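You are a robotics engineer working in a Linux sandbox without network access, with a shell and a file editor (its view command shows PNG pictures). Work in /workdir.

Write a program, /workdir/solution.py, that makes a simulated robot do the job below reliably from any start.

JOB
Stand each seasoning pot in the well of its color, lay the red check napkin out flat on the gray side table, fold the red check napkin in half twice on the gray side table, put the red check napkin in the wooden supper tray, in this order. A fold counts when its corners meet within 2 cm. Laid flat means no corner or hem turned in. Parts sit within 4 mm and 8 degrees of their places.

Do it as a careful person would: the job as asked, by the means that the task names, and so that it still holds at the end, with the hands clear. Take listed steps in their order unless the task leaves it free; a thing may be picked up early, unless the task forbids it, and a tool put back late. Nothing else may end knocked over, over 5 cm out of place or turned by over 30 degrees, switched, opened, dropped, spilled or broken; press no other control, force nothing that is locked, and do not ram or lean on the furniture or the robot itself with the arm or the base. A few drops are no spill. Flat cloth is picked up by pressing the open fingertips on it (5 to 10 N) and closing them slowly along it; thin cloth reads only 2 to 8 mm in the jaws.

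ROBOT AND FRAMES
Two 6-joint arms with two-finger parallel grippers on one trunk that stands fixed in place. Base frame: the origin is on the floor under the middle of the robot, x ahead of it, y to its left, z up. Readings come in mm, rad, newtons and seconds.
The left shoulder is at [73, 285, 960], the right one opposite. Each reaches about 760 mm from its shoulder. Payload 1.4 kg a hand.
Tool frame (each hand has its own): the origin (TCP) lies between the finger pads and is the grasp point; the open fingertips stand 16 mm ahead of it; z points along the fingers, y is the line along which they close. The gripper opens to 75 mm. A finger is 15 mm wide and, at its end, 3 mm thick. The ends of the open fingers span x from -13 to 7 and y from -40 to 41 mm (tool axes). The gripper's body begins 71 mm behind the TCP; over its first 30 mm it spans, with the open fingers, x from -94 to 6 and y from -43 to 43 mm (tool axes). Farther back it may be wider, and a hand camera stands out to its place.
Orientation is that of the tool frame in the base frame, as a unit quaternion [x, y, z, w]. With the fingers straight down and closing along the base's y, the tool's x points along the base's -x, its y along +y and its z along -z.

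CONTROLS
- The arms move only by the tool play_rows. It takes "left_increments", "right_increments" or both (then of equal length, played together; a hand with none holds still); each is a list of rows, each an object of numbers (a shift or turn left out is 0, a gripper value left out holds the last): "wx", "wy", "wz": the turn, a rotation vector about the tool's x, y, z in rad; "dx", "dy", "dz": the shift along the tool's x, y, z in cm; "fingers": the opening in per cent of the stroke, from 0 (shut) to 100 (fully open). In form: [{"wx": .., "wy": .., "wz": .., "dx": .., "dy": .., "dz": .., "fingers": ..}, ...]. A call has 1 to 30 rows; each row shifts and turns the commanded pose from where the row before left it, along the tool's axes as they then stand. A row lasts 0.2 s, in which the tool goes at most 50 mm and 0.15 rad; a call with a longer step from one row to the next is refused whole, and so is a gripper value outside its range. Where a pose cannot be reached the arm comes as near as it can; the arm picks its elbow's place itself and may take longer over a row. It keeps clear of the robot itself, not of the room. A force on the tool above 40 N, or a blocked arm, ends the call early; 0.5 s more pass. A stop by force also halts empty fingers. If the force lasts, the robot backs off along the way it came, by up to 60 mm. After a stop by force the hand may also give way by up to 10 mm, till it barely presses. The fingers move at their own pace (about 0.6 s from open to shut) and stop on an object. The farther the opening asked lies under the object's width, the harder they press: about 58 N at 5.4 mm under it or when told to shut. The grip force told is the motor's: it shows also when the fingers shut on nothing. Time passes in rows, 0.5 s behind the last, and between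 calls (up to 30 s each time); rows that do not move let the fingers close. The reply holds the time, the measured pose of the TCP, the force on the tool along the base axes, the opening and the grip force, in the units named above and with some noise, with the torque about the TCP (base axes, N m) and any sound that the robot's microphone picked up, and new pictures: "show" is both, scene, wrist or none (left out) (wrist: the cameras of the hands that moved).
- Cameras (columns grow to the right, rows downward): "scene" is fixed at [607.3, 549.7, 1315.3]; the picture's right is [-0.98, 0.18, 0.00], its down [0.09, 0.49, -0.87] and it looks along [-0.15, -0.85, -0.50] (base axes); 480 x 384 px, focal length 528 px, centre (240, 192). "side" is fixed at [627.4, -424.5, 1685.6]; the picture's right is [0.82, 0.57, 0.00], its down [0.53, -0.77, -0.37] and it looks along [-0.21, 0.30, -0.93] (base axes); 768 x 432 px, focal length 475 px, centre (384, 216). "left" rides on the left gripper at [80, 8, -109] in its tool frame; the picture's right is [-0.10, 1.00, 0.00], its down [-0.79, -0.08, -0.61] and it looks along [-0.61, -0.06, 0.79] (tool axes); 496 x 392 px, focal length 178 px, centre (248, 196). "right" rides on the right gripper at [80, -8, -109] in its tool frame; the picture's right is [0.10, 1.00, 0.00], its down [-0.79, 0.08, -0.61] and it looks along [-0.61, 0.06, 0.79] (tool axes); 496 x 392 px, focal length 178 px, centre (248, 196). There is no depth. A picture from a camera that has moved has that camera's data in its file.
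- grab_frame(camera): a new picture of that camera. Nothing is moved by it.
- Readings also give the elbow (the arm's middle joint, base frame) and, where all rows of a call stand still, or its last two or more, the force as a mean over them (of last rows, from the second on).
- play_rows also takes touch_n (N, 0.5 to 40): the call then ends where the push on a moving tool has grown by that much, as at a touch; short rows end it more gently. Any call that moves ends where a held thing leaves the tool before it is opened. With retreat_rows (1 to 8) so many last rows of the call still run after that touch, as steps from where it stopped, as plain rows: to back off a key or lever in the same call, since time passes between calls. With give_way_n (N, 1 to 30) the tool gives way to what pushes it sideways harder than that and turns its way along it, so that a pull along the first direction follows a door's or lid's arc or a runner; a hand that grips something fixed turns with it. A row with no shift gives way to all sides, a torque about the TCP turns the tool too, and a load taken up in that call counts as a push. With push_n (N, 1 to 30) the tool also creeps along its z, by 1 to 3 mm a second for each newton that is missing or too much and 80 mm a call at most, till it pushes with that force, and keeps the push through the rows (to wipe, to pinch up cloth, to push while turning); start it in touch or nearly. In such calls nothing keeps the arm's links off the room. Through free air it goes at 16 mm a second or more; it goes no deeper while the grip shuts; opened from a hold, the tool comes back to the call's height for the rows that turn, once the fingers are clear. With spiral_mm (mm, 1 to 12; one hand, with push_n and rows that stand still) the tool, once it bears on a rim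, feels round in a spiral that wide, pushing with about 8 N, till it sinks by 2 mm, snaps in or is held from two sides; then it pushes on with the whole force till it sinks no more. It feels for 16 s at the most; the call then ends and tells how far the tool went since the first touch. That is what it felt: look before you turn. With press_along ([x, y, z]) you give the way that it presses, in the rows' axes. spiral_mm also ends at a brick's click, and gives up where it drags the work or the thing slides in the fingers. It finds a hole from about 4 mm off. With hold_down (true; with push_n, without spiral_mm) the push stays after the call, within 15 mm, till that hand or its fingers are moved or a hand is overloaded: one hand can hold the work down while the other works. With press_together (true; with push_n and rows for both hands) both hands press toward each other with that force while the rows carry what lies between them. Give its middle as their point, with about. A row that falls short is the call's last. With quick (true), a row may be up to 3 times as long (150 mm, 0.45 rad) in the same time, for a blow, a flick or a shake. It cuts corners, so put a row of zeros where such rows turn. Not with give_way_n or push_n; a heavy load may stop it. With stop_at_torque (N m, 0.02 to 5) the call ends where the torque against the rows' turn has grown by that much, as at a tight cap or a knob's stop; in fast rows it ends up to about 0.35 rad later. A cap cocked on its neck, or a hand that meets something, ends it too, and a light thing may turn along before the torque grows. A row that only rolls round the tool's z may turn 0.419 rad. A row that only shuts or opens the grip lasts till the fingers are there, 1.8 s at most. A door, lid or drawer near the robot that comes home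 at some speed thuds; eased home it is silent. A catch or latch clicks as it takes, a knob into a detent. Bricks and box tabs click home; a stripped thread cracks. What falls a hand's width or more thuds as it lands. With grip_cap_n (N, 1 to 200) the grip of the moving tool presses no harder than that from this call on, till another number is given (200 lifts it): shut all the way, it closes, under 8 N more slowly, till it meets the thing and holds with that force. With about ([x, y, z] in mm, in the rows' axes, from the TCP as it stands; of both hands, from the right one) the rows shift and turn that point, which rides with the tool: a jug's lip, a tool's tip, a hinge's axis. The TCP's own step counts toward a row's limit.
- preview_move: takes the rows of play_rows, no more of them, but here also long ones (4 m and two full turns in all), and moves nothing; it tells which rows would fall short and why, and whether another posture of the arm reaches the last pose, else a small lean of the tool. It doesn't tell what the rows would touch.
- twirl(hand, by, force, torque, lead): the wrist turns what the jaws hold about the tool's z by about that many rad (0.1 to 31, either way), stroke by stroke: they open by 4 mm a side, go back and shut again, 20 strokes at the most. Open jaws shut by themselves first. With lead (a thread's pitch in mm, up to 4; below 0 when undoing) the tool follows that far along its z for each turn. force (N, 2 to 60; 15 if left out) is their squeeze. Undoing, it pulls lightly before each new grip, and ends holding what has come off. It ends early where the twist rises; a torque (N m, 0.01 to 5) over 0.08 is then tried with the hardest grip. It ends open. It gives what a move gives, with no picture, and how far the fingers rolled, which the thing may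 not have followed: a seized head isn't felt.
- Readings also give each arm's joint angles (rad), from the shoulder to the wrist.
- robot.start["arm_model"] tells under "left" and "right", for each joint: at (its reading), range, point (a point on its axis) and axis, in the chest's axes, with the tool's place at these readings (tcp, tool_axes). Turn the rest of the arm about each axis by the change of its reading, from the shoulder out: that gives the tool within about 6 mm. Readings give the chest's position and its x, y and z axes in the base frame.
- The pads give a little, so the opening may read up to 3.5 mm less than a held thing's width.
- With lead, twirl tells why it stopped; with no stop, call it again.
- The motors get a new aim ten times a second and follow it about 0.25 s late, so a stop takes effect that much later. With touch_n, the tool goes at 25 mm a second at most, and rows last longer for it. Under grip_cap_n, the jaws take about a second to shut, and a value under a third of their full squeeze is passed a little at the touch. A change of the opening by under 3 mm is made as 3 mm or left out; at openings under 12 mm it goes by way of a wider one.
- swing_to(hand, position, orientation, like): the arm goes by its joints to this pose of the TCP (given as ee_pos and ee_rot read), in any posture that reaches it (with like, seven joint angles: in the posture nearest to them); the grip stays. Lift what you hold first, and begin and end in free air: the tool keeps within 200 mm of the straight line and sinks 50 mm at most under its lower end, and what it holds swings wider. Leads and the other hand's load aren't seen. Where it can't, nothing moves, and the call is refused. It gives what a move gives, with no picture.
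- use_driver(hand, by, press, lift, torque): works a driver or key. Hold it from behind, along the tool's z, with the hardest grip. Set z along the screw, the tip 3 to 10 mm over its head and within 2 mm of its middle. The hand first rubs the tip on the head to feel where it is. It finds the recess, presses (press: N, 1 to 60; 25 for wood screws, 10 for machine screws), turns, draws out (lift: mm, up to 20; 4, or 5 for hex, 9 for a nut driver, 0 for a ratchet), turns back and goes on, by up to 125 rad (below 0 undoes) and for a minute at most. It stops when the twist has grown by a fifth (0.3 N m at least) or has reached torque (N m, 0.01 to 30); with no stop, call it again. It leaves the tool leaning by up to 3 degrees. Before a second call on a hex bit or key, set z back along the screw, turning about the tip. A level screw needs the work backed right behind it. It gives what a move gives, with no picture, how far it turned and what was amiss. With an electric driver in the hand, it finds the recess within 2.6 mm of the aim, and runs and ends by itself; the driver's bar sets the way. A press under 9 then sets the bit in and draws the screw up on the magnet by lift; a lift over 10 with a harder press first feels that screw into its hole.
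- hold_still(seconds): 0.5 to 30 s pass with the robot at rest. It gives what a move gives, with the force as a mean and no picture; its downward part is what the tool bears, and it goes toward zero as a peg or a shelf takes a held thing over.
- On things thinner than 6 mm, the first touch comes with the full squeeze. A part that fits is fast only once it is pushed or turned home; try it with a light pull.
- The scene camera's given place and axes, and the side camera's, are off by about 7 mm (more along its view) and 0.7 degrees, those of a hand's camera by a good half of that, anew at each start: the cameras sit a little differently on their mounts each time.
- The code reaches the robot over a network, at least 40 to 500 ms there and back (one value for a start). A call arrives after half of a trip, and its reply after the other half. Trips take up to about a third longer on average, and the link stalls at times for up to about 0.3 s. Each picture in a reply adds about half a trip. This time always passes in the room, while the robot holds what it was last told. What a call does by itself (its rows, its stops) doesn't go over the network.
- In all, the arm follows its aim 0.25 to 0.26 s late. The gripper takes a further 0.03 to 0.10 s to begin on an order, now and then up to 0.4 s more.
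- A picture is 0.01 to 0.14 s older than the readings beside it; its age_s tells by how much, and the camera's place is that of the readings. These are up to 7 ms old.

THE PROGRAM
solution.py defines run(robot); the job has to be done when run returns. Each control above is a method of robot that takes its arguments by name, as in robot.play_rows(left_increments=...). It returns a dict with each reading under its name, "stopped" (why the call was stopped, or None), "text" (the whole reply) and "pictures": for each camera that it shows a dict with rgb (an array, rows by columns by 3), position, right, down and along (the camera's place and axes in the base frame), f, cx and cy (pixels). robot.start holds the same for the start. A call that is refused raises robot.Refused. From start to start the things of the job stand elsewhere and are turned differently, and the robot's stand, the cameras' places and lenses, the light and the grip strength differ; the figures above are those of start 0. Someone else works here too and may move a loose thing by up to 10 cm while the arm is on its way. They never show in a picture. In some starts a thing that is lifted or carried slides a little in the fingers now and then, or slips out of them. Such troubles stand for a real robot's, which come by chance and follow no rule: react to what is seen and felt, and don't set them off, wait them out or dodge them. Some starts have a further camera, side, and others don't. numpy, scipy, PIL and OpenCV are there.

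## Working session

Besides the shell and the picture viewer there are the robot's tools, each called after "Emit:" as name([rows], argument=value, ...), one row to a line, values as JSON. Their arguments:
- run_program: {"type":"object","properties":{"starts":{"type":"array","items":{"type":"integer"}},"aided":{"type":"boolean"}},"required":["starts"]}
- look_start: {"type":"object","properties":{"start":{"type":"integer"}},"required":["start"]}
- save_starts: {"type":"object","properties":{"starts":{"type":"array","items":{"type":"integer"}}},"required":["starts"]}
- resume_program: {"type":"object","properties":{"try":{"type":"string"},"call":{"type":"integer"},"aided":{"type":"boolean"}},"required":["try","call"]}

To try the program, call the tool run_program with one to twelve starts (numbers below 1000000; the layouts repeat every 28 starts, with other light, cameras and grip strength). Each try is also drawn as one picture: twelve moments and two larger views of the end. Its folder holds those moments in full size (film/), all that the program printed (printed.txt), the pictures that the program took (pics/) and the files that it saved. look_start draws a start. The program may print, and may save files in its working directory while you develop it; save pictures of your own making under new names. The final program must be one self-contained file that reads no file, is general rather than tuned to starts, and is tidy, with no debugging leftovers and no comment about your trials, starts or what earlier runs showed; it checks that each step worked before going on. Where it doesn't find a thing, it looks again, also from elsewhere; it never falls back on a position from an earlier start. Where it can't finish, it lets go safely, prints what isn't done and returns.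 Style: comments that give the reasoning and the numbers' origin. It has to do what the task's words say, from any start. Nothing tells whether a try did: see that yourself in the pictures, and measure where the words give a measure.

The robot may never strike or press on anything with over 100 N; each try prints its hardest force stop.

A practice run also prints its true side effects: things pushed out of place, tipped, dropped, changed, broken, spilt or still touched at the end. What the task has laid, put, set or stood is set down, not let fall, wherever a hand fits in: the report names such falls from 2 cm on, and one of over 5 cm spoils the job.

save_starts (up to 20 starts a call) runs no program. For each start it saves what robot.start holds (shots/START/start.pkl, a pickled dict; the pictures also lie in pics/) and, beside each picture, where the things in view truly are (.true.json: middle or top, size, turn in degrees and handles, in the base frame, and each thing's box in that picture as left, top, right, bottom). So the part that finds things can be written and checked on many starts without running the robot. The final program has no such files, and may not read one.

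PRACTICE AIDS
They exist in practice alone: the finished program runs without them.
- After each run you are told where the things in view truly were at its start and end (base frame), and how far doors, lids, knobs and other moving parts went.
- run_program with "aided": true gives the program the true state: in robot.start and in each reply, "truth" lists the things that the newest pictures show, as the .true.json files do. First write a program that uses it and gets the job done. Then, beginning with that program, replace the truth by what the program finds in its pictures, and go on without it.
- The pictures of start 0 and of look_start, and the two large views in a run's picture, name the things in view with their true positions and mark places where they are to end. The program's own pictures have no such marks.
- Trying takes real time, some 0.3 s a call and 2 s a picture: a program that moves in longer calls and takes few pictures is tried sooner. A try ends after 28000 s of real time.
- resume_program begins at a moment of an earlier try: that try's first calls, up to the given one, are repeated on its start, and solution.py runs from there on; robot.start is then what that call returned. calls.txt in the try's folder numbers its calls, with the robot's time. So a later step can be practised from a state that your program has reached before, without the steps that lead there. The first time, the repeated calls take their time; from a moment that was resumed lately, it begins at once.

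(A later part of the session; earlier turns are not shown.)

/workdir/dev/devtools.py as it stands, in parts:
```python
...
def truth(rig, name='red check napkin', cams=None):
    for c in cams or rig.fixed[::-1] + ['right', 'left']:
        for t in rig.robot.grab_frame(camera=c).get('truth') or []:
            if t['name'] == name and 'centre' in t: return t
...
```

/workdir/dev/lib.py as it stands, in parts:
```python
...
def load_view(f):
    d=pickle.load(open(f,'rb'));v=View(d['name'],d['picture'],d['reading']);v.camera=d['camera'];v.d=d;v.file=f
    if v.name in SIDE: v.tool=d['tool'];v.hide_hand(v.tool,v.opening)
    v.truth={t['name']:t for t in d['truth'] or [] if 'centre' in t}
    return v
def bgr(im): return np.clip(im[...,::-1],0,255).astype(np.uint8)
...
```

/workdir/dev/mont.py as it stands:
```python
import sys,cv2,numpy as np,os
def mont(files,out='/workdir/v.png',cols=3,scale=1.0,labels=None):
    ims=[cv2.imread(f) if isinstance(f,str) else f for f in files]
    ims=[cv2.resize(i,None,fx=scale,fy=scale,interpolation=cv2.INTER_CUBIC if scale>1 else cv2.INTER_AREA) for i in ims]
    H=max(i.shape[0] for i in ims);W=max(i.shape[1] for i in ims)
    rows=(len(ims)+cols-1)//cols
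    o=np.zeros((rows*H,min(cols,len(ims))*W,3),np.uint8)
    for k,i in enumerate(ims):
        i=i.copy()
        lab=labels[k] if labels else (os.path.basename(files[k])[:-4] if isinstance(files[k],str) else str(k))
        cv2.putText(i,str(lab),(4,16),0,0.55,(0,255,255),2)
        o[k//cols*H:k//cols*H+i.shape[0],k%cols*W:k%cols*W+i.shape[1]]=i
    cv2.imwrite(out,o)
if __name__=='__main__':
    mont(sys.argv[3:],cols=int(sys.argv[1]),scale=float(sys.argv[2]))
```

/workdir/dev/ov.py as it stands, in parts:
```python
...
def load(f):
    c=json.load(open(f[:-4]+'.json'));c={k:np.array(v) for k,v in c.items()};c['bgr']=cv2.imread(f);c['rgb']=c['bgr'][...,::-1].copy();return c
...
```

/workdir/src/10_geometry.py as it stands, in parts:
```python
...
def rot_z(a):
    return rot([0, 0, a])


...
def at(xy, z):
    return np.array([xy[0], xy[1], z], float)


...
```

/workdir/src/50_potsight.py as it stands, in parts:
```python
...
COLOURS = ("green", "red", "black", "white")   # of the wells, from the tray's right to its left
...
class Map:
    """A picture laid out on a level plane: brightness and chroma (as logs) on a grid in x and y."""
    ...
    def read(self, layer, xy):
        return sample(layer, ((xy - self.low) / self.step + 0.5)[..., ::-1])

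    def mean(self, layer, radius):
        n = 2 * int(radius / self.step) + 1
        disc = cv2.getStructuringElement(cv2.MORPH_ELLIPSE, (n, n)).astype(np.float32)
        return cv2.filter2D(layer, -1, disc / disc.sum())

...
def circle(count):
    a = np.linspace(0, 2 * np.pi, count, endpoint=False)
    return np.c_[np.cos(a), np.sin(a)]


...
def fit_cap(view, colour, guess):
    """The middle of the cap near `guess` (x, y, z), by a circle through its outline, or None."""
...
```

Emit:
run_program(starts=[2,7,14,17,24,27,30,37], aided=true)

```text
start 2: the program crashed; ended at 444 s after 304 calls; force stops 0; side effects: none; picture: runs/016_start2/film.png
truly, at the start (base frame, mm): white seasoning pot middle [329.0, -428.0, 768.0], turned -112.0 degrees; black seasoning pot middle [310.0, -197.0, 768.0], turned -134.0 degrees; red seasoning pot middle [338.0, -493.0, 768.0], turned 104.0 degrees; green seasoning pot middle [311.0, -328.0, 768.0], turned 124.0 degrees; red check napkin middle [563.0, -46.0, 759.0], its own corners [[503.0, -40.0, 743.0], [545.0, -116.0, 741.0], [611.0, -105.0, 741.0], [561.0, 63.0, 741.0]], 21% lying open; gray side table top [485.0, 65.0, 740.0], turned -90.0 degrees; wooden supper tray top [557.0, -380.0, 745.0], turned -90.0 degrees; wooden supper tray middle [530.0, -380.0, 752.0], turned -90.0 degrees; piston ring middle [420.0, 170.0, 744.0], turned -90.0 degrees; roll of ground lamb middle [510.0, 167.0, 777.0], turned -90.0 degrees; small ceramic coaster middle [510.0, 167.0, 743.0], turned 0.0 degrees; piston middle [425.0, 255.0, 757.0], turned -90.0 degrees; hand wheel middle [347.0, 285.0, 747.0], turned -90.0 degrees; stuffer barrel middle [510.0, 249.0, 782.0], turned -90.0 degrees
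truly, at the end (base frame, mm): white seasoning pot middle [329.0, -428.0, 768.0], turned -112.0 degrees; black seasoning pot middle [419.0, -352.0, 774.0], turned -134.0 degrees; red seasoning pot middle [419.0, -408.0, 774.0], turned 89.0 degrees; green seasoning pot middle [419.0, -462.0, 774.0], turned 124.0 degrees; red check napkin middle [563.0, -46.0, 759.0], its own corners [[503.0, -40.0, 743.0], [545.0, -116.0, 741.0], [611.0, -105.0, 741.0], [561.0, 63.0, 741.0]], 21% lying open; gray side table top [485.0, 65.0, 740.0], turned -90.0 degrees; wooden supper tray top [557.0, -380.0, 745.0], turned -90.0 degrees; wooden supper tray middle [530.0, -380.0, 752.0], turned -90.0 degrees; hand wheel middle [347.0, 285.0, 747.0], turned -90.0 degrees; stuffing nozzle middle [350.0, 382.0, 750.0], turned 0.0 degrees; spindle holder middle [355.0, 490.0, 755.0], turned -90.0 degrees; piston middle [425.0, 255.0, 757.0], turned -90.0 degrees; piston ring middle [420.0, 170.0, 744.0], turned -90.0 degrees; stuffer base middle [473.0, 385.0, 820.0], turned -90.0 degrees; stuffer barrel middle [510.0, 249.0, 782.0], turned -90.0 degrees; roll of ground lamb middle [510.0, 167.0, 777.0], turned -90.0 degrees
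Traceback (most recent call last):
  File "solution.py", line 1032, in run
    try: seat_pots(rig)
         ~~~~~~~~~^^^^^
  File "solution.py", line 948, in seat_pots
    raise Trouble("not seated: the " + ", ".join(todo) + " pot")
<run_path>.Trouble: not seated: the white pot

start 7: the program crashed; ended at 324 s after 295 calls; force stops 0; side effects: none; picture: runs/016_start7/film.png
truly, at the start (base frame, mm): white seasoning pot middle [454.0, -269.0, 768.0], turned -70.0 degrees; black seasoning pot middle [349.0, -370.0, 768.0], turned -85.0 degrees; red seasoning pot middle [324.0, -436.0, 768.0], turned -49.0 degrees; green seasoning pot middle [292.0, -379.0, 768.0], turned 1.0 degrees; red check napkin middle [510.0, -151.0, 763.0], its own corners [[446.0, -130.0, 741.0], [469.0, -227.0, 741.0], [569.0, -169.0, 741.0], [537.0, -32.0, 741.0]], 22% lying open; gray side table top [485.0, 15.0, 740.0], turned -90.0 degrees; wooden supper tray top [557.0, -430.0, 745.0], turned -90.0 degrees; piston ring middle [420.0, 120.0, 744.0], turned -90.0 degrees; roll of ground lamb middle [510.0, 117.0, 777.0], turned -90.0 degrees; wooden supper tray middle [530.0, -430.0, 752.0], turned -90.0 degrees; hand wheel middle [347.0, 235.0, 747.0], turned -90.0 degrees; piston middle [425.0, 205.0, 757.0], turned -90.0 degrees; small ceramic coaster middle [510.0, 117.0, 743.0], turned 0.0 degrees; stuffer barrel middle [510.0, 199.0, 782.0], turned -90.0 degrees; stuffing nozzle middle [350.0, 332.0, 750.0], turned 0.0 degrees; stuffer base middle [473.0, 335.0, 820.0], turned -90.0 degrees
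truly, at the end (base frame, mm): white seasoning pot middle [420.0, -348.0, 774.0], turned -70.0 degrees; black seasoning pot middle [328.0, -332.0, 757.0], turned -156.0 degrees; red seasoning pot middle [420.0, -457.0, 774.0], turned 26.0 degrees; green seasoning pot middle [420.0, -511.0, 774.0], turned 16.0 degrees; red check napkin middle [510.0, -151.0, 763.0], its own corners [[446.0, -130.0, 741.0], [469.0, -227.0, 741.0], [569.0, -169.0, 741.0], [537.0, -32.0, 741.0]], 22% lying open; gray side table top [485.0, 15.0, 740.0], turned -90.0 degrees; wooden supper tray top [557.0, -430.0, 745.0], turned -90.0 degrees; wooden supper tray middle [530.0, -430.0, 752.0], turned -90.0 degrees; stuffing nozzle middle [350.0, 332.0, 750.0], turned 0.0 degrees; spindle middle [355.0, 440.0, 784.0], turned 0.0 degrees; hand wheel middle [347.0, 235.0, 747.0], turned -90.0 degrees; spindle holder middle [355.0, 440.0, 755.0], turned -90.0 degrees; piston middle [425.0, 205.0, 757.0], turned -90.0 degrees; stuffer base middle [473.0, 335.0, 820.0], turned -90.0 degrees; piston ring middle [420.0, 120.0, 744.0], turned -90.0 degrees; stuffer barrel middle [510.0, 199.0, 782.0], turned -90.0 degrees
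Traceback (most recent call last):
  File "solution.py", line 1032, in run
    try: seat_pots(rig)
         ~~~~~~~~~^^^^^
  File "solution.py", line 948, in seat_pots
    raise Trouble("not seated: the " + ", ".join(todo) + " pot")
<run_path>.Trouble: not seated: the black pot

start 14: the program crashed; ended at 495 s after 386 calls; force stops 0; side effects: none; picture: runs/016_start14/film.png
truly, at the start (base frame, mm): white seasoning pot middle [334.0, -475.0, 768.0], turned -69.0 degrees; black seasoning pot middle [338.0, -347.0, 768.0], turned -173.0 degrees; red seasoning pot middle [334.0, -549.0, 768.0], turned 158.0 degrees; green seasoning pot middle [379.0, -143.0, 768.0], turned 14.0 degrees; red check napkin middle [581.0, -80.0, 759.0], its own corners [[501.0, -68.0, 741.0], [528.0, -169.0, 741.0], [662.0, -115.0, 741.0], [571.0, 34.0, 765.0]], 28% lying open; gray side table top [485.0, 15.0, 740.0], turned -90.0 degrees; wooden supper tray top [557.0, -430.0, 745.0], turned -90.0 degrees; piston ring middle [420.0, 120.0, 744.0], turned -90.0 degrees; roll of ground lamb middle [510.0, 117.0, 777.0], turned -90.0 degrees; hand wheel middle [347.0, 235.0, 747.0], turned -90.0 degrees; piston middle [425.0, 205.0, 757.0], turned -90.0 degrees; wooden supper tray middle [530.0, -430.0, 752.0], turned -90.0 degrees; small ceramic coaster middle [510.0, 117.0, 743.0], turned 0.0 degrees; stuffer barrel middle [510.0, 199.0, 782.0], turned -90.0 degrees; stuffing nozzle middle [350.0, 332.0, 750.0], turned 0.0 degrees; stuffer base middle [473.0, 335.0, 820.0], turned -90.0 degrees
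truly, at the end (base frame, mm): white seasoning pot middle [333.0, -475.0, 768.0], turned -69.0 degrees; black seasoning pot middle [335.0, -362.0, 768.0], turned -176.0 degrees; red seasoning pot middle [425.0, -459.0, 774.0], turned -142.0 degrees; green seasoning pot middle [428.0, -514.0, 774.0], turned 14.0 degrees; red check napkin middle [581.0, -80.0, 759.0], its own corners [[501.0, -68.0, 741.0], [528.0, -169.0, 741.0], [662.0, -115.0, 741.0], [571.0, 34.0, 765.0]], 28% lying open; gray side table top [485.0, 15.0, 740.0], turned -90.0 degrees; wooden supper tray top [564.0, -432.0, 745.0], turned -90.0 degrees; wooden supper tray middle [537.0, -432.0, 752.0], turned -90.0 degrees; stuffing nozzle middle [350.0, 332.0, 750.0], turned 0.0 degrees; spindle middle [355.0, 440.0, 784.0], turned 0.0 degrees; hand wheel middle [347.0, 235.0, 747.0], turned -90.0 degrees; spindle holder middle [355.0, 440.0, 755.0], turned -90.0 degrees; piston middle [425.0, 205.0, 757.0], turned -90.0 degrees; stuffer base middle [473.0, 335.0, 820.0], turned -90.0 degrees; piston ring middle [420.0, 120.0, 744.0], turned -90.0 degrees; stuffer barrel middle [510.0, 199.0, 782.0], turned -90.0 degrees
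Traceback (most recent call last):
  File "solution.py", line 1032, in run
    try: seat_pots(rig)
         ~~~~~~~~~^^^^^
  File "solution.py", line 948, in seat_pots
    raise Trouble("not seated: the " + ", ".join(todo) + " pot")
<run_path>.Trouble: not seated: the black, white pot

start 17: the program ran to its end; ended at 529 s after 351 calls; force stops 0; side effects: none; picture: runs/016_start17/film.png
truly, at the start (base frame, mm): white seasoning pot middle [335.0, -164.0, 768.0], turned 78.0 degrees; black seasoning pot middle [528.0, -96.0, 768.0], turned 51.0 degrees; red seasoning pot middle [334.0, -434.0, 768.0], turned -141.0 degrees; green seasoning pot middle [418.0, -123.0, 768.0], turned 46.0 degrees; red check napkin middle [478.0, -26.0, 761.0], its own corners [[426.0, -61.0, 744.0], [496.0, -100.0, 741.0], [535.0, -21.0, 771.0], [420.0, 79.0, 741.0]], 18% lying open; gray side table top [485.0, 115.0, 740.0], turned -90.0 degrees; wooden supper tray top [557.0, -330.0, 745.0], turned -90.0 degrees; piston ring middle [420.0, 220.0, 744.0], turned -90.0 degrees; wooden supper tray middle [530.0, -330.0, 752.0], turned -90.0 degrees; roll of ground lamb middle [510.0, 217.0, 777.0], turned -90.0 degrees; hand wheel middle [347.0, 335.0, 747.0], turned -90.0 degrees; small ceramic coaster middle [510.0, 217.0, 743.0], turned 0.0 degrees; piston middle [425.0, 305.0, 757.0], turned -90.0 degrees; stuffer barrel middle [510.0, 299.0, 782.0], turned -90.0 degrees
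truly, at the end (base frame, mm): white seasoning pot middle [421.0, -251.0, 774.0], turned 79.0 degrees; black seasoning pot middle [421.0, -304.0, 774.0], turned 141.0 degrees; red seasoning pot middle [421.0, -360.0, 774.0], turned -138.0 degrees; green seasoning pot middle [421.0, -412.0, 774.0], turned 46.0 degrees; red check napkin middle [478.0, -26.0, 760.0], its own corners [[426.0, -61.0, 743.0], [496.0, -98.0, 741.0], [534.0, -21.0, 771.0], [420.0, 79.0, 741.0]], 18% lying open; gray side table top [485.0, 115.0, 740.0], turned -90.0 degrees; wooden supper tray top [558.0, -331.0, 745.0], turned -90.0 degrees; hand wheel middle [347.0, 335.0, 747.0], turned -90.0 degrees; stuffing nozzle middle [350.0, 432.0, 750.0], turned 0.0 degrees; piston middle [425.0, 305.0, 757.0], turned -90.0 degrees; piston ring middle [420.0, 220.0, 744.0], turned -90.0 degrees; spindle middle [355.0, 540.0, 784.0], turned 0.0 degrees; spindle holder middle [355.0, 540.0, 755.0], turned -90.0 degrees; stuffer barrel middle [510.0, 299.0, 782.0], turned -90.0 degrees; stuffer base middle [473.0, 435.0, 820.0], turned -90.0 degrees; roll of ground lamb middle [510.0, 217.0, 777.0], turned -90.0 degrees

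start 24: the program ran to its end; ended at 269 s after 166 calls; force stops 0; side effects: none; picture: runs/016_start24/film.png
truly, at the start (base frame, mm): white seasoning pot middle [388.0, -359.0, 768.0], turned -174.0 degrees; black seasoning pot middle [417.0, -159.0, 768.0], turned 23.0 degrees; red seasoning pot middle [397.0, -442.0, 768.0], turned -106.0 degrees; green seasoning pot middle [351.0, -240.0, 768.0], turned 18.0 degrees; red check napkin middle [528.0, 26.0, 759.0], its own corners [[471.0, 19.0, 745.0], [530.0, -49.0, 741.0], [580.0, -23.0, 745.0], [505.0, 168.0, 742.0]], 23% lying open; gray side table top [535.0, 115.0, 740.0], turned -90.0 degrees; wooden supper tray top [607.0, -330.0, 745.0], turned -90.0 degrees; piston ring middle [470.0, 220.0, 744.0], turned -90.0 degrees; wooden supper tray middle [580.0, -330.0, 752.0], turned -90.0 degrees; hand wheel middle [397.0, 335.0, 747.0], turned -90.0 degrees; roll of ground lamb middle [560.0, 217.0, 777.0], turned -90.0 degrees; piston middle [475.0, 305.0, 757.0], turned -90.0 degrees; small ceramic coaster middle [560.0, 217.0, 743.0], turned 0.0 degrees; stuffer barrel middle [560.0, 299.0, 782.0], turned -90.0 degrees
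truly, at the end (base frame, mm): white seasoning pot middle [474.0, -251.0, 774.0], turned 172.0 degrees; black seasoning pot middle [473.0, -304.0, 774.0], turned 23.0 degrees; red seasoning pot middle [472.0, -358.0, 774.0], turned -46.0 degrees; green seasoning pot middle [475.0, -411.0, 774.0], turned 19.0 degrees; red check napkin middle [528.0, 26.0, 759.0], its own corners [[471.0, 19.0, 745.0], [530.0, -49.0, 741.0], [580.0, -23.0, 745.0], [505.0, 168.0, 742.0]], 23% lying open; gray side table top [535.0, 115.0, 740.0], turned -90.0 degrees; wooden supper tray top [612.0, -330.0, 745.0], turned -90.0 degrees; hand wheel middle [397.0, 335.0, 747.0], turned -90.0 degrees; stuffing nozzle middle [400.0, 432.0, 750.0], turned 0.0 degrees; piston middle [475.0, 305.0, 757.0], turned -90.0 degrees; spindle middle [405.0, 540.0, 784.0], turned 0.0 degrees; piston ring middle [470.0, 220.0, 744.0], turned -90.0 degrees; spindle holder middle [405.0, 540.0, 755.0], turned -90.0 degrees; stuffer barrel middle [560.0, 299.0, 782.0], turned -90.0 degrees; stuffer base middle [523.0, 435.0, 820.0], turned -90.0 degrees; brass nut middle [383.0, 607.0, 747.0], turned 0.0 degrees

start 27: the program crashed; ended at 366 s after 246 calls; force stops 2, the hardest at 52 N; side effects: none; picture: runs/016_start27/film.png
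truly, at the start (base frame, mm): white seasoning pot middle [384.0, -142.0, 768.0], turned 171.0 degrees; black seasoning pot middle [330.0, -359.0, 768.0], turned 146.0 degrees; red seasoning pot middle [344.0, -500.0, 768.0], turned 44.0 degrees; green seasoning pot middle [335.0, -204.0, 768.0], turned -144.0 degrees; red check napkin middle [523.0, -29.0, 761.0], its own corners [[479.0, -21.0, 743.0], [506.0, -101.0, 741.0], [567.0, -91.0, 757.0], [534.0, 101.0, 744.0]], 20% lying open; gray side table top [485.0, 65.0, 740.0], turned -90.0 degrees; wooden supper tray top [557.0, -380.0, 745.0], turned -90.0 degrees; wooden supper tray middle [530.0, -380.0, 752.0], turned -90.0 degrees; piston ring middle [420.0, 170.0, 744.0], turned -90.0 degrees; roll of ground lamb middle [510.0, 167.0, 777.0], turned -90.0 degrees; hand wheel middle [347.0, 285.0, 747.0], turned -90.0 degrees; piston middle [425.0, 255.0, 757.0], turned -90.0 degrees; small ceramic coaster middle [510.0, 167.0, 743.0], turned 0.0 degrees; stuffer barrel middle [510.0, 249.0, 782.0], turned -90.0 degrees; stuffing nozzle middle [350.0, 382.0, 750.0], turned 0.0 degrees
truly, at the end (base frame, mm): white seasoning pot middle [428.0, -301.0, 774.0], turned 171.0 degrees; black seasoning pot middle [330.0, -358.0, 768.0], turned 146.0 degrees; red seasoning pot middle [427.0, -409.0, 774.0], turned 103.0 degrees; green seasoning pot middle [429.0, -463.0, 774.0], turned -143.0 degrees; red check napkin middle [523.0, -29.0, 761.0], its own corners [[479.0, -21.0, 743.0], [506.0, -101.0, 741.0], [567.0, -91.0, 757.0], [534.0, 101.0, 744.0]], 20% lying open; gray side table top [485.0, 65.0, 740.0], turned -90.0 degrees; wooden supper tray top [565.0, -382.0, 745.0], turned -90.0 degrees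; wooden supper tray middle [538.0, -382.0, 752.0], turned -90.0 degrees; hand wheel middle [347.0, 285.0, 747.0], turned -90.0 degrees; stuffing nozzle middle [350.0, 382.0, 750.0], turned 0.0 degrees; piston middle [425.0, 255.0, 757.0], turned -90.0 degrees; piston ring middle [420.0, 170.0, 744.0], turned -90.0 degrees; stuffer base middle [473.0, 385.0, 820.0], turned -90.0 degrees; stuffer barrel middle [510.0, 249.0, 782.0], turned -90.0 degrees; roll of ground lamb middle [510.0, 167.0, 777.0], turned -90.0 degrees; crossbar middle [443.0, 560.0, 746.0], turned -90.0 degrees
Traceback (most recent call last):
  File "solution.py", line 1032, in run
    try: seat_pots(rig)
         ~~~~~~~~~^^^^^
  File "solution.py", line 939, in seat_pots
    foot = pick_pot(rig, colour, R_pot)
  File "solution.py", line 829, in pick_pot
    rig.travel(POT_HAND, (top + (77 - GRIP_DEPTH) * UP, R), opening=52)
    ~~~~~~~~~~^^^^^^^^^^^^^^^^^^^^^^^^^^^^^^^^^^^^^^^^^^^^^^^^^^^^^^^^^
  File "solution.py", line 593, in travel
    self.go({hand: max(ways, key=room)}, opening=opening, step=step)
    ~~~~~~~^^^^^^^^^^^^^^^^^^^^^^^^^^^^^^^^^^^^^^^^^^^^^^^^^^^^^^^^^
  File "solution.py", line 560, in go
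    raise Trouble(stopped)
<run_path>.Trouble: stopped in row 7 (right hand): the force on the tool passed its limit at 40 N (the readings are from after the stop); the commanded pose is now the measured one

start 30: the program ran to its end; ended at 388 s after 225 calls; force stops 0; side effects: none; picture: runs/016_start30/film.png
truly, at the start (base frame, mm): white seasoning pot middle [329.0, -428.0, 768.0], turned -112.0 degrees; black seasoning pot middle [310.0, -197.0, 768.0], turned -134.0 degrees; red seasoning pot middle [338.0, -493.0, 768.0], turned 104.0 degrees; green seasoning pot middle [311.0, -328.0, 768.0], turned 124.0 degrees; red check napkin middle [563.0, -46.0, 759.0], its own corners [[503.0, -40.0, 743.0], [545.0, -116.0, 741.0], [611.0, -105.0, 741.0], [561.0, 63.0, 741.0]], 21% lying open; gray side table top [485.0, 65.0, 740.0], turned -90.0 degrees; wooden supper tray top [557.0, -380.0, 745.0], turned -90.0 degrees; wooden supper tray middle [530.0, -380.0, 752.0], turned -90.0 degrees; piston ring middle [420.0, 170.0, 744.0], turned -90.0 degrees; roll of ground lamb middle [510.0, 167.0, 777.0], turned -90.0 degrees; small ceramic coaster middle [510.0, 167.0, 743.0], turned 0.0 degrees; piston middle [425.0, 255.0, 757.0], turned -90.0 degrees; hand wheel middle [347.0, 285.0, 747.0], turned -90.0 degrees; stuffer barrel middle [510.0, 249.0, 782.0], turned -90.0 degrees
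truly, at the end (base frame, mm): white seasoning pot middle [421.0, -300.0, 774.0], turned -171.0 degrees; black seasoning pot middle [421.0, -354.0, 774.0], turned -134.0 degrees; red seasoning pot middle [419.0, -409.0, 774.0], turned 119.0 degrees; green seasoning pot middle [421.0, -462.0, 774.0], turned 124.0 degrees; red check napkin middle [563.0, -46.0, 759.0], its own corners [[503.0, -40.0, 743.0], [545.0, -116.0, 741.0], [611.0, -105.0, 741.0], [561.0, 63.0, 741.0]], 21% lying open; gray side table top [485.0, 65.0, 740.0], turned -90.0 degrees; wooden supper tray top [557.0, -380.0, 745.0], turned -90.0 degrees; hand wheel middle [347.0, 285.0, 747.0], turned -90.0 degrees; spindle middle [355.0, 490.0, 784.0], turned 0.0 degrees; spindle holder middle [355.0, 490.0, 755.0], turned -90.0 degrees; piston middle [425.0, 255.0, 757.0], turned -90.0 degrees; piston ring middle [420.0, 170.0, 744.0], turned -90.0 degrees; stuffer base middle [473.0, 385.0, 820.0], turned -90.0 degrees; brass nut middle [333.0, 557.0, 747.0], turned 0.0 degrees; stuffer barrel middle [510.0, 249.0, 782.0], turned -90.0 degrees; wooden supper tray middle [530.0, -380.0, 752.0], turned -90.0 degrees

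start 37: the program ran to its end; ended at 533 s after 312 calls; force stops 0; side effects: none; picture: runs/016_start37/film.png
truly, at the start (base frame, mm): white seasoning pot middle [346.0, -505.0, 768.0], turned 146.0 degrees; black seasoning pot middle [380.0, -275.0, 768.0], turned -149.0 degrees; red seasoning pot middle [338.0, -586.0, 768.0], turned 33.0 degrees; green seasoning pot middle [322.0, -404.0, 768.0], turned 15.0 degrees; red check napkin middle [538.0, -178.0, 759.0], its own corners [[482.0, -189.0, 741.0], [546.0, -257.0, 742.0], [597.0, -215.0, 755.0], [525.0, -35.0, 741.0]], 24% lying open; gray side table top [485.0, -35.0, 740.0], turned -90.0 degrees; wooden supper tray top [557.0, -480.0, 745.0], turned -90.0 degrees; piston ring middle [420.0, 70.0, 744.0], turned -90.0 degrees; hand wheel middle [347.0, 185.0, 747.0], turned -90.0 degrees; piston middle [425.0, 155.0, 757.0], turned -90.0 degrees; roll of ground lamb middle [510.0, 67.0, 777.0], turned -90.0 degrees; small ceramic coaster middle [510.0, 67.0, 743.0], turned 0.0 degrees; stuffer barrel middle [510.0, 149.0, 782.0], turned -90.0 degrees; wooden supper tray middle [530.0, -480.0, 752.0], turned -90.0 degrees; stuffing nozzle middle [350.0, 282.0, 750.0], turned 0.0 degrees; stuffer base middle [473.0, 285.0, 820.0], turned -90.0 degrees
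truly, at the end (base frame, mm): white seasoning pot middle [423.0, -400.0, 774.0], turned 145.0 degrees; black seasoning pot middle [423.0, -454.0, 774.0], turned -150.0 degrees; red seasoning pot middle [422.0, -507.0, 774.0], turned 97.0 degrees; green seasoning pot middle [423.0, -561.0, 774.0], turned 11.0 degrees; red check napkin middle [538.0, -178.0, 759.0], its own corners [[482.0, -189.0, 741.0], [546.0, -257.0, 742.0], [597.0, -215.0, 755.0], [525.0, -35.0, 741.0]], 24% lying open; gray side table top [485.0, -35.0, 740.0], turned -90.0 degrees; wooden supper tray top [560.0, -481.0, 745.0], turned -90.0 degrees; stuffing nozzle middle [350.0, 282.0, 750.0], turned 0.0 degrees; spindle holder middle [355.0, 390.0, 755.0], turned -90.0 degrees; hand wheel middle [347.0, 185.0, 747.0], turned -90.0 degrees; stuffer base middle [473.0, 285.0, 820.0], turned -90.0 degrees; piston middle [425.0, 155.0, 757.0], turned -90.0 degrees; crossbar middle [443.0, 460.0, 746.0], turned -90.0 degrees; stuffer barrel middle [510.0, 149.0, 782.0], turned -90.0 degrees; piston ring middle [420.0, 70.0, 744.0], turned -90.0 degrees; clamp plate middle [515.0, 460.0, 745.0], turned -90.0 degrees
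```

```bash
cd /workdir && for s in 14 2; do echo == $s; cut -c1-170 runs/016_start$s/log.txt | head -48; done
```

```text
== 14
survey {'green': [380.0, -145.0], 'red': [334.0, -549.0], 'black': [345.0, -352.0]}
plan green 27.0 [(0, 0), (0, 0)]
tray green (140, 140, 124, 0.25, 0)
hover green true off [ 6.2 -0.5 -1.5] tilt 1 cmd [ 0.  -0.4  0.4] tray [ 2.7 -4.1] foot [ 0.1 -0.  44.1] [-3.3  4.3 46. ]
down 755.0953778909764
pushed 747.4282841842145
done green [ 0.1 -0.  44.1] True 71.5
plan black 27.0 [(0, 0), (0, 0)]
tray black (132, 144, 123, 0.2, 1)
hover black true off [-7.8 -0.2 -0.5] tilt 0 cmd [ 0.6 -0.1 -0.2] tray [ 2.7 -4.2] foot [ 0.6 -0.  43.4] [11.6  4.2 43.8]
down 760.5726829672221
pushed 762.6496086117038
tray black (117, 130, 108, 0.19, 0)
hover black true off [-9.8 -2.2 -0.5] tilt 1 cmd [-0.1 -0.5  0.1] tray [ 2.7 -4.2] foot [ 0.6 -0.  43.4] [13.1  2.9 44. ]
down 760.5764704515334
pushed 762.3669021244699
done black [ 0.6 -0.  43.4] False 141.4
survey {'green': [422.0, -516.0], 'red': [334.0, -548.0], 'black': [344.0, -366.0]}
plan black 27.0 [(0, 0), (0, 0)]
done black None False 160.7
survey {'green': [422.0, -516.0], 'red': [335.0, -549.0], 'black': [353.0, -451.0]}
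plan black 27.0 [(0, 0), (0, 0)]
done black None False 180.1
survey {'green': [422.0, -516.0], 'red': [335.0, -548.0], 'black': [355.0, -529.0]}
plan black 13.4 [(15, 0), (0, 0)]
done black None False 200.1
survey {'green': [422.0, -516.0], 'red': [334.0, -548.0], 'black': [344.0, -394.0]}
plan black 27.0 [(0, 0), (0, 0)]
done black None False 220.0
survey {'green': [422.0, -516.0], 'red': [335.0, -548.0]}
plan red 23.0 [(-75, 48), (-15, 48)]
tray red (146, 162, 121, 0.41, 2)
hover red true off [ 2.2 -0.8  0.5] tilt 1 cmd [ 0.4  0.1 -0. ] tray [ 2.6 -4.1] foot [32.8  0.  28.8] [33.4  3.  27.4]
down 755.8333338066752
pushed 755.6334048650015
tray red (150, 162, 129, 0.38, 2)
hover red true off [1.2 0.2 0.5] tilt 1 cmd [-0.1  0.  -0.4] tray [ 2.6 -4.1] foot [32.8  0.  28.8] [33.5  3.8 26.7]
down 755.8901562605746
pushed 755.6680728351386
done red [32.8  0.  28.8] False 276.7
survey {'green': [422.0, -516.0], 'red': [336.0, -548.0], 'black': [351.0, -506.0]}
plan black 18.5 [(-105, 48), (0, 48)]
done black None False 300.1
survey {'green': [422.0, -516.0], 'red': [336.0, -547.0], 'black': [329.0, -369.0]}
plan black 27.0 [(0, 0), (0, 0)]
done black None False 321.6
survey {'green': [422.0, -516.0], 'red': [336.0, -547.0], 'black': [360.0, -536.0]}
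plan black 11.8 [(15, 0), (0, 0)]
== 2
survey {'green': [312.0, -328.0], 'red': [339.0, -493.0], 'black': [312.0, -201.0], 'white': [330.0, -426.0]}
plan green 27.0 [(0, 0), (0, 0)]
tray green (139, 139, 121, 0.15, 2)
hover green true off [ 6.2  2.5 -1.5] tilt 0 cmd [-0.2 -0.4 -0.2] tray [ 4.1 -3. ] foot [-1.4  0.  44.6] [-3.9  5.4 46. ]
down 761.6682468560298
pushed 762.6016485126244
tray green (138, 138, 122, 0.18, 1)
hover green true off [ 6.2  0.5 -1.5] tilt 1 cmd [-0.4 -0.7  0.1] tray [ 4.2 -3. ] foot [-1.4  0.  44.6] [-3.9  3.8 46.2]
down 761.4549236951168
pushed 762.2242805264659
done green [-1.4  0.  44.6] False 120.6
survey {'green': [314.0, -334.0], 'red': [338.0, -493.0], 'black': [312.0, -201.0], 'white': [331.0, -429.0]}
plan green 27.0 [(0, 0), (0, 0)]
tray green (139, 139, 126, 0.14, 1)
hover green true off [ 6.2  1.5 -1.5] tilt 0 cmd [0.3 0.1 0.5] tray [ 4.2 -3. ] foot [ 1.8  0.  42.7] [-0.1  4.1 44.7]
down 761.7239756854708
   STOP ['right'] stopped in row 6 (right hand): it sank and bears again, or is held from two sides; the com 162.6
pushed 748.64915631789
done green [ 1.8  0.  42.7] True 166.4
plan black 27.0 [(0, 0), (0, 0)]
tray black (132, 144, 127, 0.16, 0)
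hover black true off [ 6.2 -1.2 -0.5] tilt 0 cmd [ 0.1 -0.7  0.2] tray [ 4.2 -3. ] foot [ 1.7  0.  43.2] [ 0.1  2.4 43.9]
down 761.010195098758
pushed 761.7754889778291
tray black (125, 139, 119, 0.19, 0)
hover black true off [ 6.2 -1.2 -0.5] tilt 0 cmd [ 0.1 -0.4 -0.4] tray [ 4.2 -3. ] foot [ 1.7  0.  43.2] [-0.2  2.1 43.4]
down 760.0719113297849
pushed 760.910763398519
done black [ 1.7  0.  43.2] False 239.9
survey {'green': [423.0, -464.0], 'red': [338.0, -493.0], 'black': [311.0, -202.0]}
plan black 27.0 [(0, 0), (0, 0)]
tray black (127, 140, 119, 0.16, 0)
hover black true off [ 6.2 -0.2 -1.5] tilt 0 cmd [ 1.  -0.2 -0.3] tray [ 4.2 -3. ] foot [-0.1 -0.  44.1] [-0.9  3.  45.3]
down 760.6647863580133
   STOP ['right'] stopped in row 6 (right hand): it sank and bears again, or is held from two sides; the com 283.2
pushed 747.0003247902278
done black [-0.1 -0.  44.1] True 287.3
plan red 22.2 [(-75, 48), (-90, 48)]
tray red (66, 85, 59, 0.25, 0)
hover red true off [ 1.2 -4.8  0.5] tilt 0 cmd [-0.4  0.3  0.2] tray [ 4. -3.] foot [33.1  0.  29.6] [31.3 -2.3 31.1]
down 758.7038454737063
   STOP ['right'] stopped in row 6 (right hand): it sank and bears again, or is held from two sides; the com 313.4
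pushed 745.2685908696932
done red [33.1  0.  29.6] True 317.4
survey {'green': [423.0, -464.0], 'black': [423.0, -356.0], 'red': [423.0, -410.0]}
survey {'green': [423.0, -464.0], 'black': [423.0, -356.0], 'red': [423.0, -410.0]}
survey {'green': [423.0, -464.0], 'black': [423.0, -356.0], 'red': [423.0, -410.0]}
survey {'green': [423.0, -464.0], 'black': [423.0, -356.0], 'red': [423.0, -410.0]}
```

```bash
cd /workdir && for s in 7 27; do echo == $s; cut -c1-170 runs/016_start$s/log.txt | grep -v -E "^(down|tray)" | head -34; done
```

```text
== 7
survey {'green': [293.0, -381.0], 'red': [324.0, -436.0], 'black': [354.0, -374.0], 'white': [453.0, -269.0]}
plan white 27.0 [(0, 0), (0, 0)]
hover white true off [ 4.2 -0.5 -0.5] tilt 0 cmd [-0.2  0.2 -0.3] tray [ 3.2 -1.5] foot [ 1.  -0.  46.2] [-0.1  0.7 46.4]
pushed 745.5915806565886
done white [ 1.  -0.  46.2] True 72.3
plan red 26.2 [(-75, 0), (0, 0)]
hover red true off [ 4.2  0.2 -0.5] tilt 0 cmd [-0.1 -0.2 -0.1] tray [ 3.2 -1.5] foot [-0.5  0.  42.3] [-1.6  1.4 42.8]
pushed 745.3655465505661
done red [-0.5  0.  42.3] True 99.5
plan black 25.3 [(15, 8), (90, 8)]
done black None False 105.0
survey {'white': [422.0, -350.0], 'red': [422.0, -458.0], 'green': [294.0, -381.0]}
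plan green 26.8 [(0, 0), (15, 0)]
hover green true off [ 4.2  2.5 -1.5] tilt 0 cmd [ 0.6 -0.3  0. ] tray [ 3.4 -1.6] foot [-1.7  0.  44.2] [-3.1  3.7 45.8]
pushed 746.2571890093379
done green [-1.7  0.  44.2] True 143.5
survey {'white': [422.0, -350.0], 'red': [422.0, -458.0], 'green': [422.0, -513.0], 'black': [349.0, -360.0]}
plan black 25.5 [(0, 8), (90, 8)]
   STOP ['right'] stopped in row 6 (right hand): the held thing left the tool; the commanded pose is now the 168.8
done black [ 6.   0.  42.9] False 172.1
survey {'white': [422.0, -350.0], 'red': [422.0, -458.0], 'green': [422.0, -513.0], 'black': [330.0, -363.0]}
plan black 25.5 [(0, 8), (90, 8)]
done black None False 192.5
survey {'white': [422.0, -350.0], 'red': [422.0, -458.0], 'green': [422.0, -513.0], 'black': [319.0, -337.0]}
plan black 25.5 [(0, 8), (90, 8)]
done black None False 210.8
survey {'white': [422.0, -350.0], 'red': [422.0, -458.0], 'green': [422.0, -513.0]}
survey {'white': [422.0, -350.0], 'red': [422.0, -458.0], 'green': [422.0, -513.0], 'black': [336.0, -403.0]}
plan black 25.5 [(0, 8), (90, 8)]
done black None False 242.5
survey {'white': [422.0, -350.0], 'red': [422.0, -458.0], 'green': [422.0, -513.0], 'black': [317.0, -336.0]}
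plan black 25.5 [(0, 8), (90, 8)]
done black None False 260.9
survey {'white': [422.0, -350.0], 'red': [422.0, -458.0], 'green': [422.0, -513.0], 'black': [348.0, -431.0]}
== 27
survey {'green': [336.0, -205.0], 'red': [343.0, -497.0], 'black': [334.0, -358.0], 'white': [385.0, -138.0]}
plan green 27.0 [(0, 0), (0, 0)]
hover green true off [ 6.2  1.5 -2.5] tilt 1 cmd [-0.2  1.   0.1] tray [ 3.7 -1.4] foot [ 1.6  0.  43.1] [-1.5  1.7 45.8]
pushed 763.3822991589195
hover green true off [ 6.2  2.5 -2.5] tilt 1 cmd [-0.  -0.1 -0.1] tray [ 3.7 -1.5] foot [ 1.6  0.  43.1] [-0.9  3.5 45.6]
pushed 763.225884110459
done green [ 1.6  0.  43.1] False 131.0
survey {'green': [335.0, -207.0], 'red': [343.0, -495.0], 'black': [333.0, -357.0], 'white': [385.0, -138.0]}
plan green 27.0 [(0, 0), (0, 0)]
hover green true off [ 6.2  0.5 -2.5] tilt 1 cmd [ 0.5  0.2 -0.3] tray [ 3.8 -1.4] foot [ 1.7 -0.  43.2] [-0.2  1.7 45.4]
pushed 747.7403351668356
done green [ 1.7 -0.  43.2] True 176.9
plan black 27.0 [(0, 0), (0, 0)]
done black None False 183.7
survey {'green': [422.0, -463.0], 'red': [344.0, -496.0], 'black': [350.0, -411.0], 'white': [386.0, -137.0]}
plan white 27.0 [(0, 0), (0, 0)]
hover white true off [ 4.2 -0.5 -0.5] tilt 0 cmd [-0.4 -0.1 -0.5] tray [ 3.7 -1.3] foot [ 0.3 -0.  41.6] [-0.1  0.4 41.6]
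pushed 744.523249077268
done white [ 0.3 -0.  41.6] True 230.1
plan black 26.7 [(15, 0), (15, 0)]
done black None False 236.6
survey {'green': [422.0, -463.0], 'white': [423.0, -299.0], 'red': [344.0, -496.0], 'black': [349.0, -399.0]}
plan black 26.8 [(0, 0), (15, 0)]
   STOP ['right'] stopped in row 4 (right hand): the force on the tool passed its limit at 52 N (the reading 261.8
done black None False 264.5
survey {'green': [422.0, -463.0], 'white': [423.0, -299.0], 'red': [343.0, -496.0], 'black': [353.0, -438.0]}
plan black 24.2 [(-105, 24), (15, 24)]
done black None False 288.5
survey {'green': [422.0, -463.0], 'white': [423.0, -299.0], 'red': [343.0, -496.0], 'black': [354.0, -427.0]}
plan black 26.3 [(45, 0), (15, 0)]
done black None False 314.1
survey {'green': [422.0, -463.0], 'white': [423.0, -299.0], 'red': [343.0, -496.0], 'black': [669.0, -516.0]}
plan red 23.0 [(-75, 48), (-15, 48)]
hover red true off [4.2 0.2 0.5] tilt 1 cmd [ 0.1 -0.5  0.4] tray [ 3.5 -1.3] foot [34.1  0.  29.1] [33.5  1.7 29.6]
```

```bash
cd /workdir && cat > dev/t18.py <<'E'
from lib import *
c=sys.argv[1];ims=[];labs=[]
for r in sorted(glob.glob('runs/016_*')):
    k=0
    for f in sorted(glob.glob(f'{r}/views/*.pkl')):
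        d=pickle.load(open(f,'rb'));t=[t for t in d['truth'] or [] if t['name']==c+' seasoning pot']
        if not t or d['name']!='right' or t[0]['tilt']>3 or abs(t[0]['centre'][2]-768)>1: continue
        g=at(t[0]['centre'],795)
        if np.linalg.norm(g-d['tool'][0])>85 or d['reading']['right_gripper_width']<45: continue
        v=load_view(f);m=Map(v,g-45,g+45,795,.6);fit=fit_cap(v,c,g+[3,0,0]);im=bgr(m.rgb*1.6).copy()
        if fit is not None: cv2.circle(im,tuple(((fit-g+45)/.6)[1::-1].astype(int).tolist()),27,(0,255,0),1)
        ims.append(im);labs.append(r[-2:]+' '+f[-13:-10]);k+=1
        if k==5: break
mont(ims,cols=10,labels=labs)
E
python3 dev/t18.py black
```

```text
(no output)
```

View /workdir/v.png

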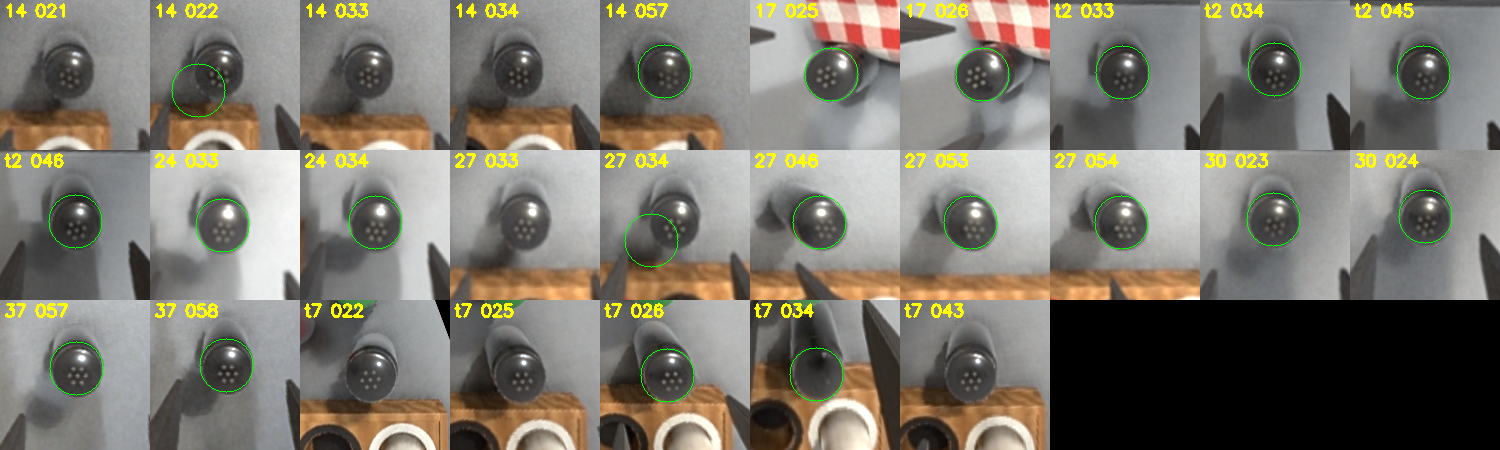

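```bash
cd /workdir && cat > dev/caps.py <<'E'
from lib import *
# collect close and survey views of standing pots, with the camera pinned to the tray
D=[]
for r in sorted(glob.glob('runs/016_*')+glob.glob('runs/013_*')):
    cnt={}
    for f in sorted(glob.glob(f'{r}/views/*.pkl'))[10:]:
        d=pickle.load(open(f,'rb'))
        if d['name']!='right' or d['reading']['right_gripper_width']<45: continue
        for c in COLOURS:
            t=[t for t in d['truth'] or [] if t['name']==c+' seasoning pot']
            if not t or t[0]['tilt']>3 or abs(t[0]['centre'][2]-768)>1: continue
            g=at(t[0]['centre'],797)
            if np.linalg.norm((g-d['tool'][0])[:2])>15 or d['tool'][0][2]>880: continue
            cnt[c]=cnt.get(c,0)+1
            if cnt[c]<=4: D.append((f,c,g))
pickle.dump(D,open('dev/caps.pkl','wb'));print(len(D))
ims=[]
for c in COLOURS:
    S=[d for d in D if d[1]==c];S=S[::max(1,len(S)//10)][:10]
    for f,_,g in S:
        v=load_view(f);m=Map(v,g-24,g+24,797,.3);ims.append(bgr(m.rgb*1.4))
    ims+=[ims[-1]*0]*(10-len(S))
mont(ims,cols=10,labels=['']*40)
E
python3 dev/caps.py
```

```text
100
```

View /workdir/v.png

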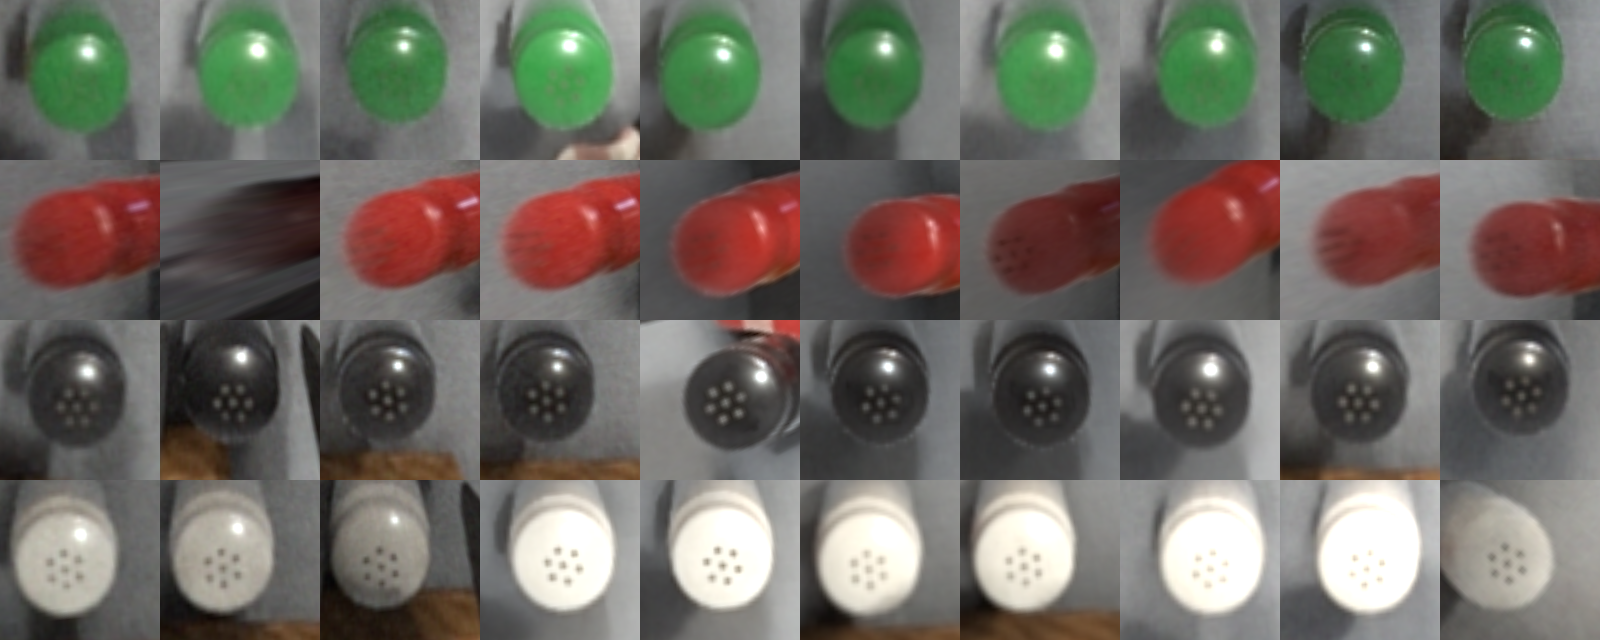

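```bash
cd /workdir && cat > dev/t19.py <<'E'
from lib import *
from scipy.optimize import least_squares
def holes(view,colour,guess,r=4.6,dbg=False):
    plane=Map(view,guess-24,guess+24,797.,.5)
    b=plane.features[...,0]*(1 if colour=='black' else -1)
    spot=cv2.GaussianBlur(b,(0,0),1.2)-cv2.GaussianBlur(b,(0,0),3.6)
    best=[]
    for t in np.arange(0,60,10):
        P=np.vstack([circle(6)@rot_z(np.radians(t))[:2,:2]*r,[0,0]])
        V=np.sort(plane.read(spot,plane.xy[:,:,None]+P),2);best.append(V[...,1:5].mean(2))
    s=np.max(best,0);s[:10]=s[-10:]=0;s[:,:10]=s[:,-10:]=0
    c=plane.xy[np.unravel_index(s.argmax(),s.shape)];d=np.linalg.norm(plane.xy-c,axis=2)
    return plane.xy[(s>.7*s.max())&(d<2)].mean(0),s.max(),s[d>6.5].max(),np.std(spot[d<10])
if __name__=='__main__':
  D=pickle.load(open('dev/caps.pkl','rb'))
  for r in (4.2,4.6,5.0):
    print(r,np.mean([holes(load_view(f),c,g,r)[1] for f,c,g in D[::3] if c in('black','white')]))
  for f,c,g in D:
    if c in('black','white'):
        v=load_view(f);o=holes(v,c,g);T=v.truth.get('wooden supper tray');e=v.d['tray'][:2]-T['centre'][:2] if T else 0
        print(f[5:18],f[-13:-10],c,o[0]-g[:2]-e,'%.3f %.3f %.3f'%o[1:],end=' || ')
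        o=holes(v,c,g+[0,45,0]);print('%.3f %.3f %.3f'%o[1:])
E
python3 dev/t19.py
```

```text
4.2 0.18072353
4.6 0.22995563
5.0 0.23619676
013_start10/v 029 black [-1.75  2.95] 0.219 0.079 0.090 || 0.012 0.009 0.009
013_start10/v 030 black [-2.31  2.53] 0.277 0.079 0.100 || 0.066 0.055 0.126
013_start10/v 031 black [-3.06  1.79] 0.386 0.134 0.139 || 0.064 0.062 0.099
013_start10/v 038 white [-0.86 -0.66] 0.099 0.074 0.034 || 0.012 0.012 0.012
013_start10/v 039 white [-1.22 -1.41] 0.130 0.086 0.044 || 0.125 0.076 0.129
013_start10/v 040 white [-1.72 -2.01] 0.148 0.082 0.052 || 0.062 0.059 0.136
016_start14/v 021 black [-2.01  0.52] 0.256 0.071 0.105 || 0.011 0.010 0.010
016_start14/v 022 black [-2.71  0.37] 0.326 0.091 0.132 || 0.030 0.018 0.079
016_start14/v 033 black [-2.22  0.01] 0.278 0.067 0.114 || 0.009 0.009 0.013
016_start14/v 034 black [-2.58  0.16] 0.351 0.083 0.130 || 0.037 0.016 0.071
016_start17/v 021 white [-2.45  1.33] 0.154 0.062 0.043 || 0.003 0.003 0.004
016_start17/v 022 white [-2.45  1.23] 0.175 0.081 0.049 || 0.136 0.043 0.141
016_start17/v 025 black [-3.38  2.07] 0.322 0.125 0.111 || 0.096 0.094 0.110
016_start17/v 026 black [-3.3   2.01] 0.398 0.085 0.138 || 0.102 0.091 0.112
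016_start2/vi 033 black [-2.18  2.28] 0.239 0.082 0.104 || 0.006 0.004 0.005
016_start2/vi 034 black [-3.26  3.11] 0.306 0.081 0.115 || 0.086 0.047 0.148
016_start2/vi 045 black [-1.88  3.04] 0.233 0.081 0.100 || 0.006 0.005 0.004
016_start2/vi 046 black [-2.38  3.54] 0.327 0.079 0.117 || 0.085 0.050 0.144
016_start24/v 033 black [-1.86  1.49] 0.165 0.071 0.072 || 0.003 0.003 0.003
016_start24/v 034 black [-2.43  3.07] 0.259 0.085 0.094 || 0.054 0.033 0.110
016_start24/v 037 white [ 10.93 -12.95] 0.105 0.091 0.147 || 0.010 0.008 0.028
016_start24/v 038 white [-2.86 -2.37] 0.106 0.073 0.033 || 0.063 0.044 0.071
016_start27/v 033 black [-2.21  0.99] 0.213 0.066 0.083 || 0.011 0.007 0.008
016_start27/v 034 black [-2.83  0.87] 0.286 0.065 0.105 || 0.043 0.015 0.072
016_start27/v 041 white [-1.21  4.49] 0.093 0.029 0.028 || 0.006 0.006 0.005
016_start27/v 042 white [-1.21  3.49] 0.111 0.037 0.034 || 0.077 0.004 0.100
016_start30/v 023 black [-2.68  1.98] 0.191 0.077 0.085 || 0.007 0.007 0.006
016_start30/v 024 black [-3.67  2.75] 0.243 0.080 0.098 || 0.069 0.039 0.118
016_start30/v 027 white [-1.63 -1.51] 0.127 0.028 0.037 || 0.115 0.069 0.127
016_start30/v 028 white [-1.78 -2.15] 0.159 0.017 0.045 || 0.127 0.079 0.154
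016_start30/v 039 white [-1.36 -0.51] 0.130 0.029 0.038 || 0.114 0.078 0.125
016_start30/v 040 white [-1.86 -2.23] 0.160 0.016 0.045 || 0.122 0.093 0.142
016_start37/v 057 black [-3.74  2.48] 0.344 0.083 0.114 || 0.008 0.008 0.050
016_start37/v 058 black [-5.24  2.98] 0.443 0.092 0.133 || 0.095 0.050 0.116
016_start37/v 061 white [-0.39 -0.02] 0.202 0.105 0.061 || 0.043 0.043 0.060
016_start37/v 062 white [-1.84 -1.42] 0.235 0.146 0.069 || 0.078 0.074 0.054
016_start7/vi 017 white [-2.3   1.37] 0.223 0.072 0.061 || 0.104 0.087 0.117
016_start7/vi 018 white [-2.22  0.7 ] 0.289 0.073 0.072 || 0.114 0.103 0.088
016_start7/vi 025 black [-0.73 -0.61] 0.312 0.094 0.115 || 0.038 0.015 0.053
016_start7/vi 026 black [-0.98 -0.97] 0.324 0.105 0.121 || 0.073 0.029 0.103
016_start7/vi 043 black [-1.04 -0.87] 0.317 0.081 0.111 || 0.033 0.030 0.049
016_start7/vi 044 black [-0.9  -1.01] 0.360 0.089 0.127 || 0.054 0.038 0.114
```

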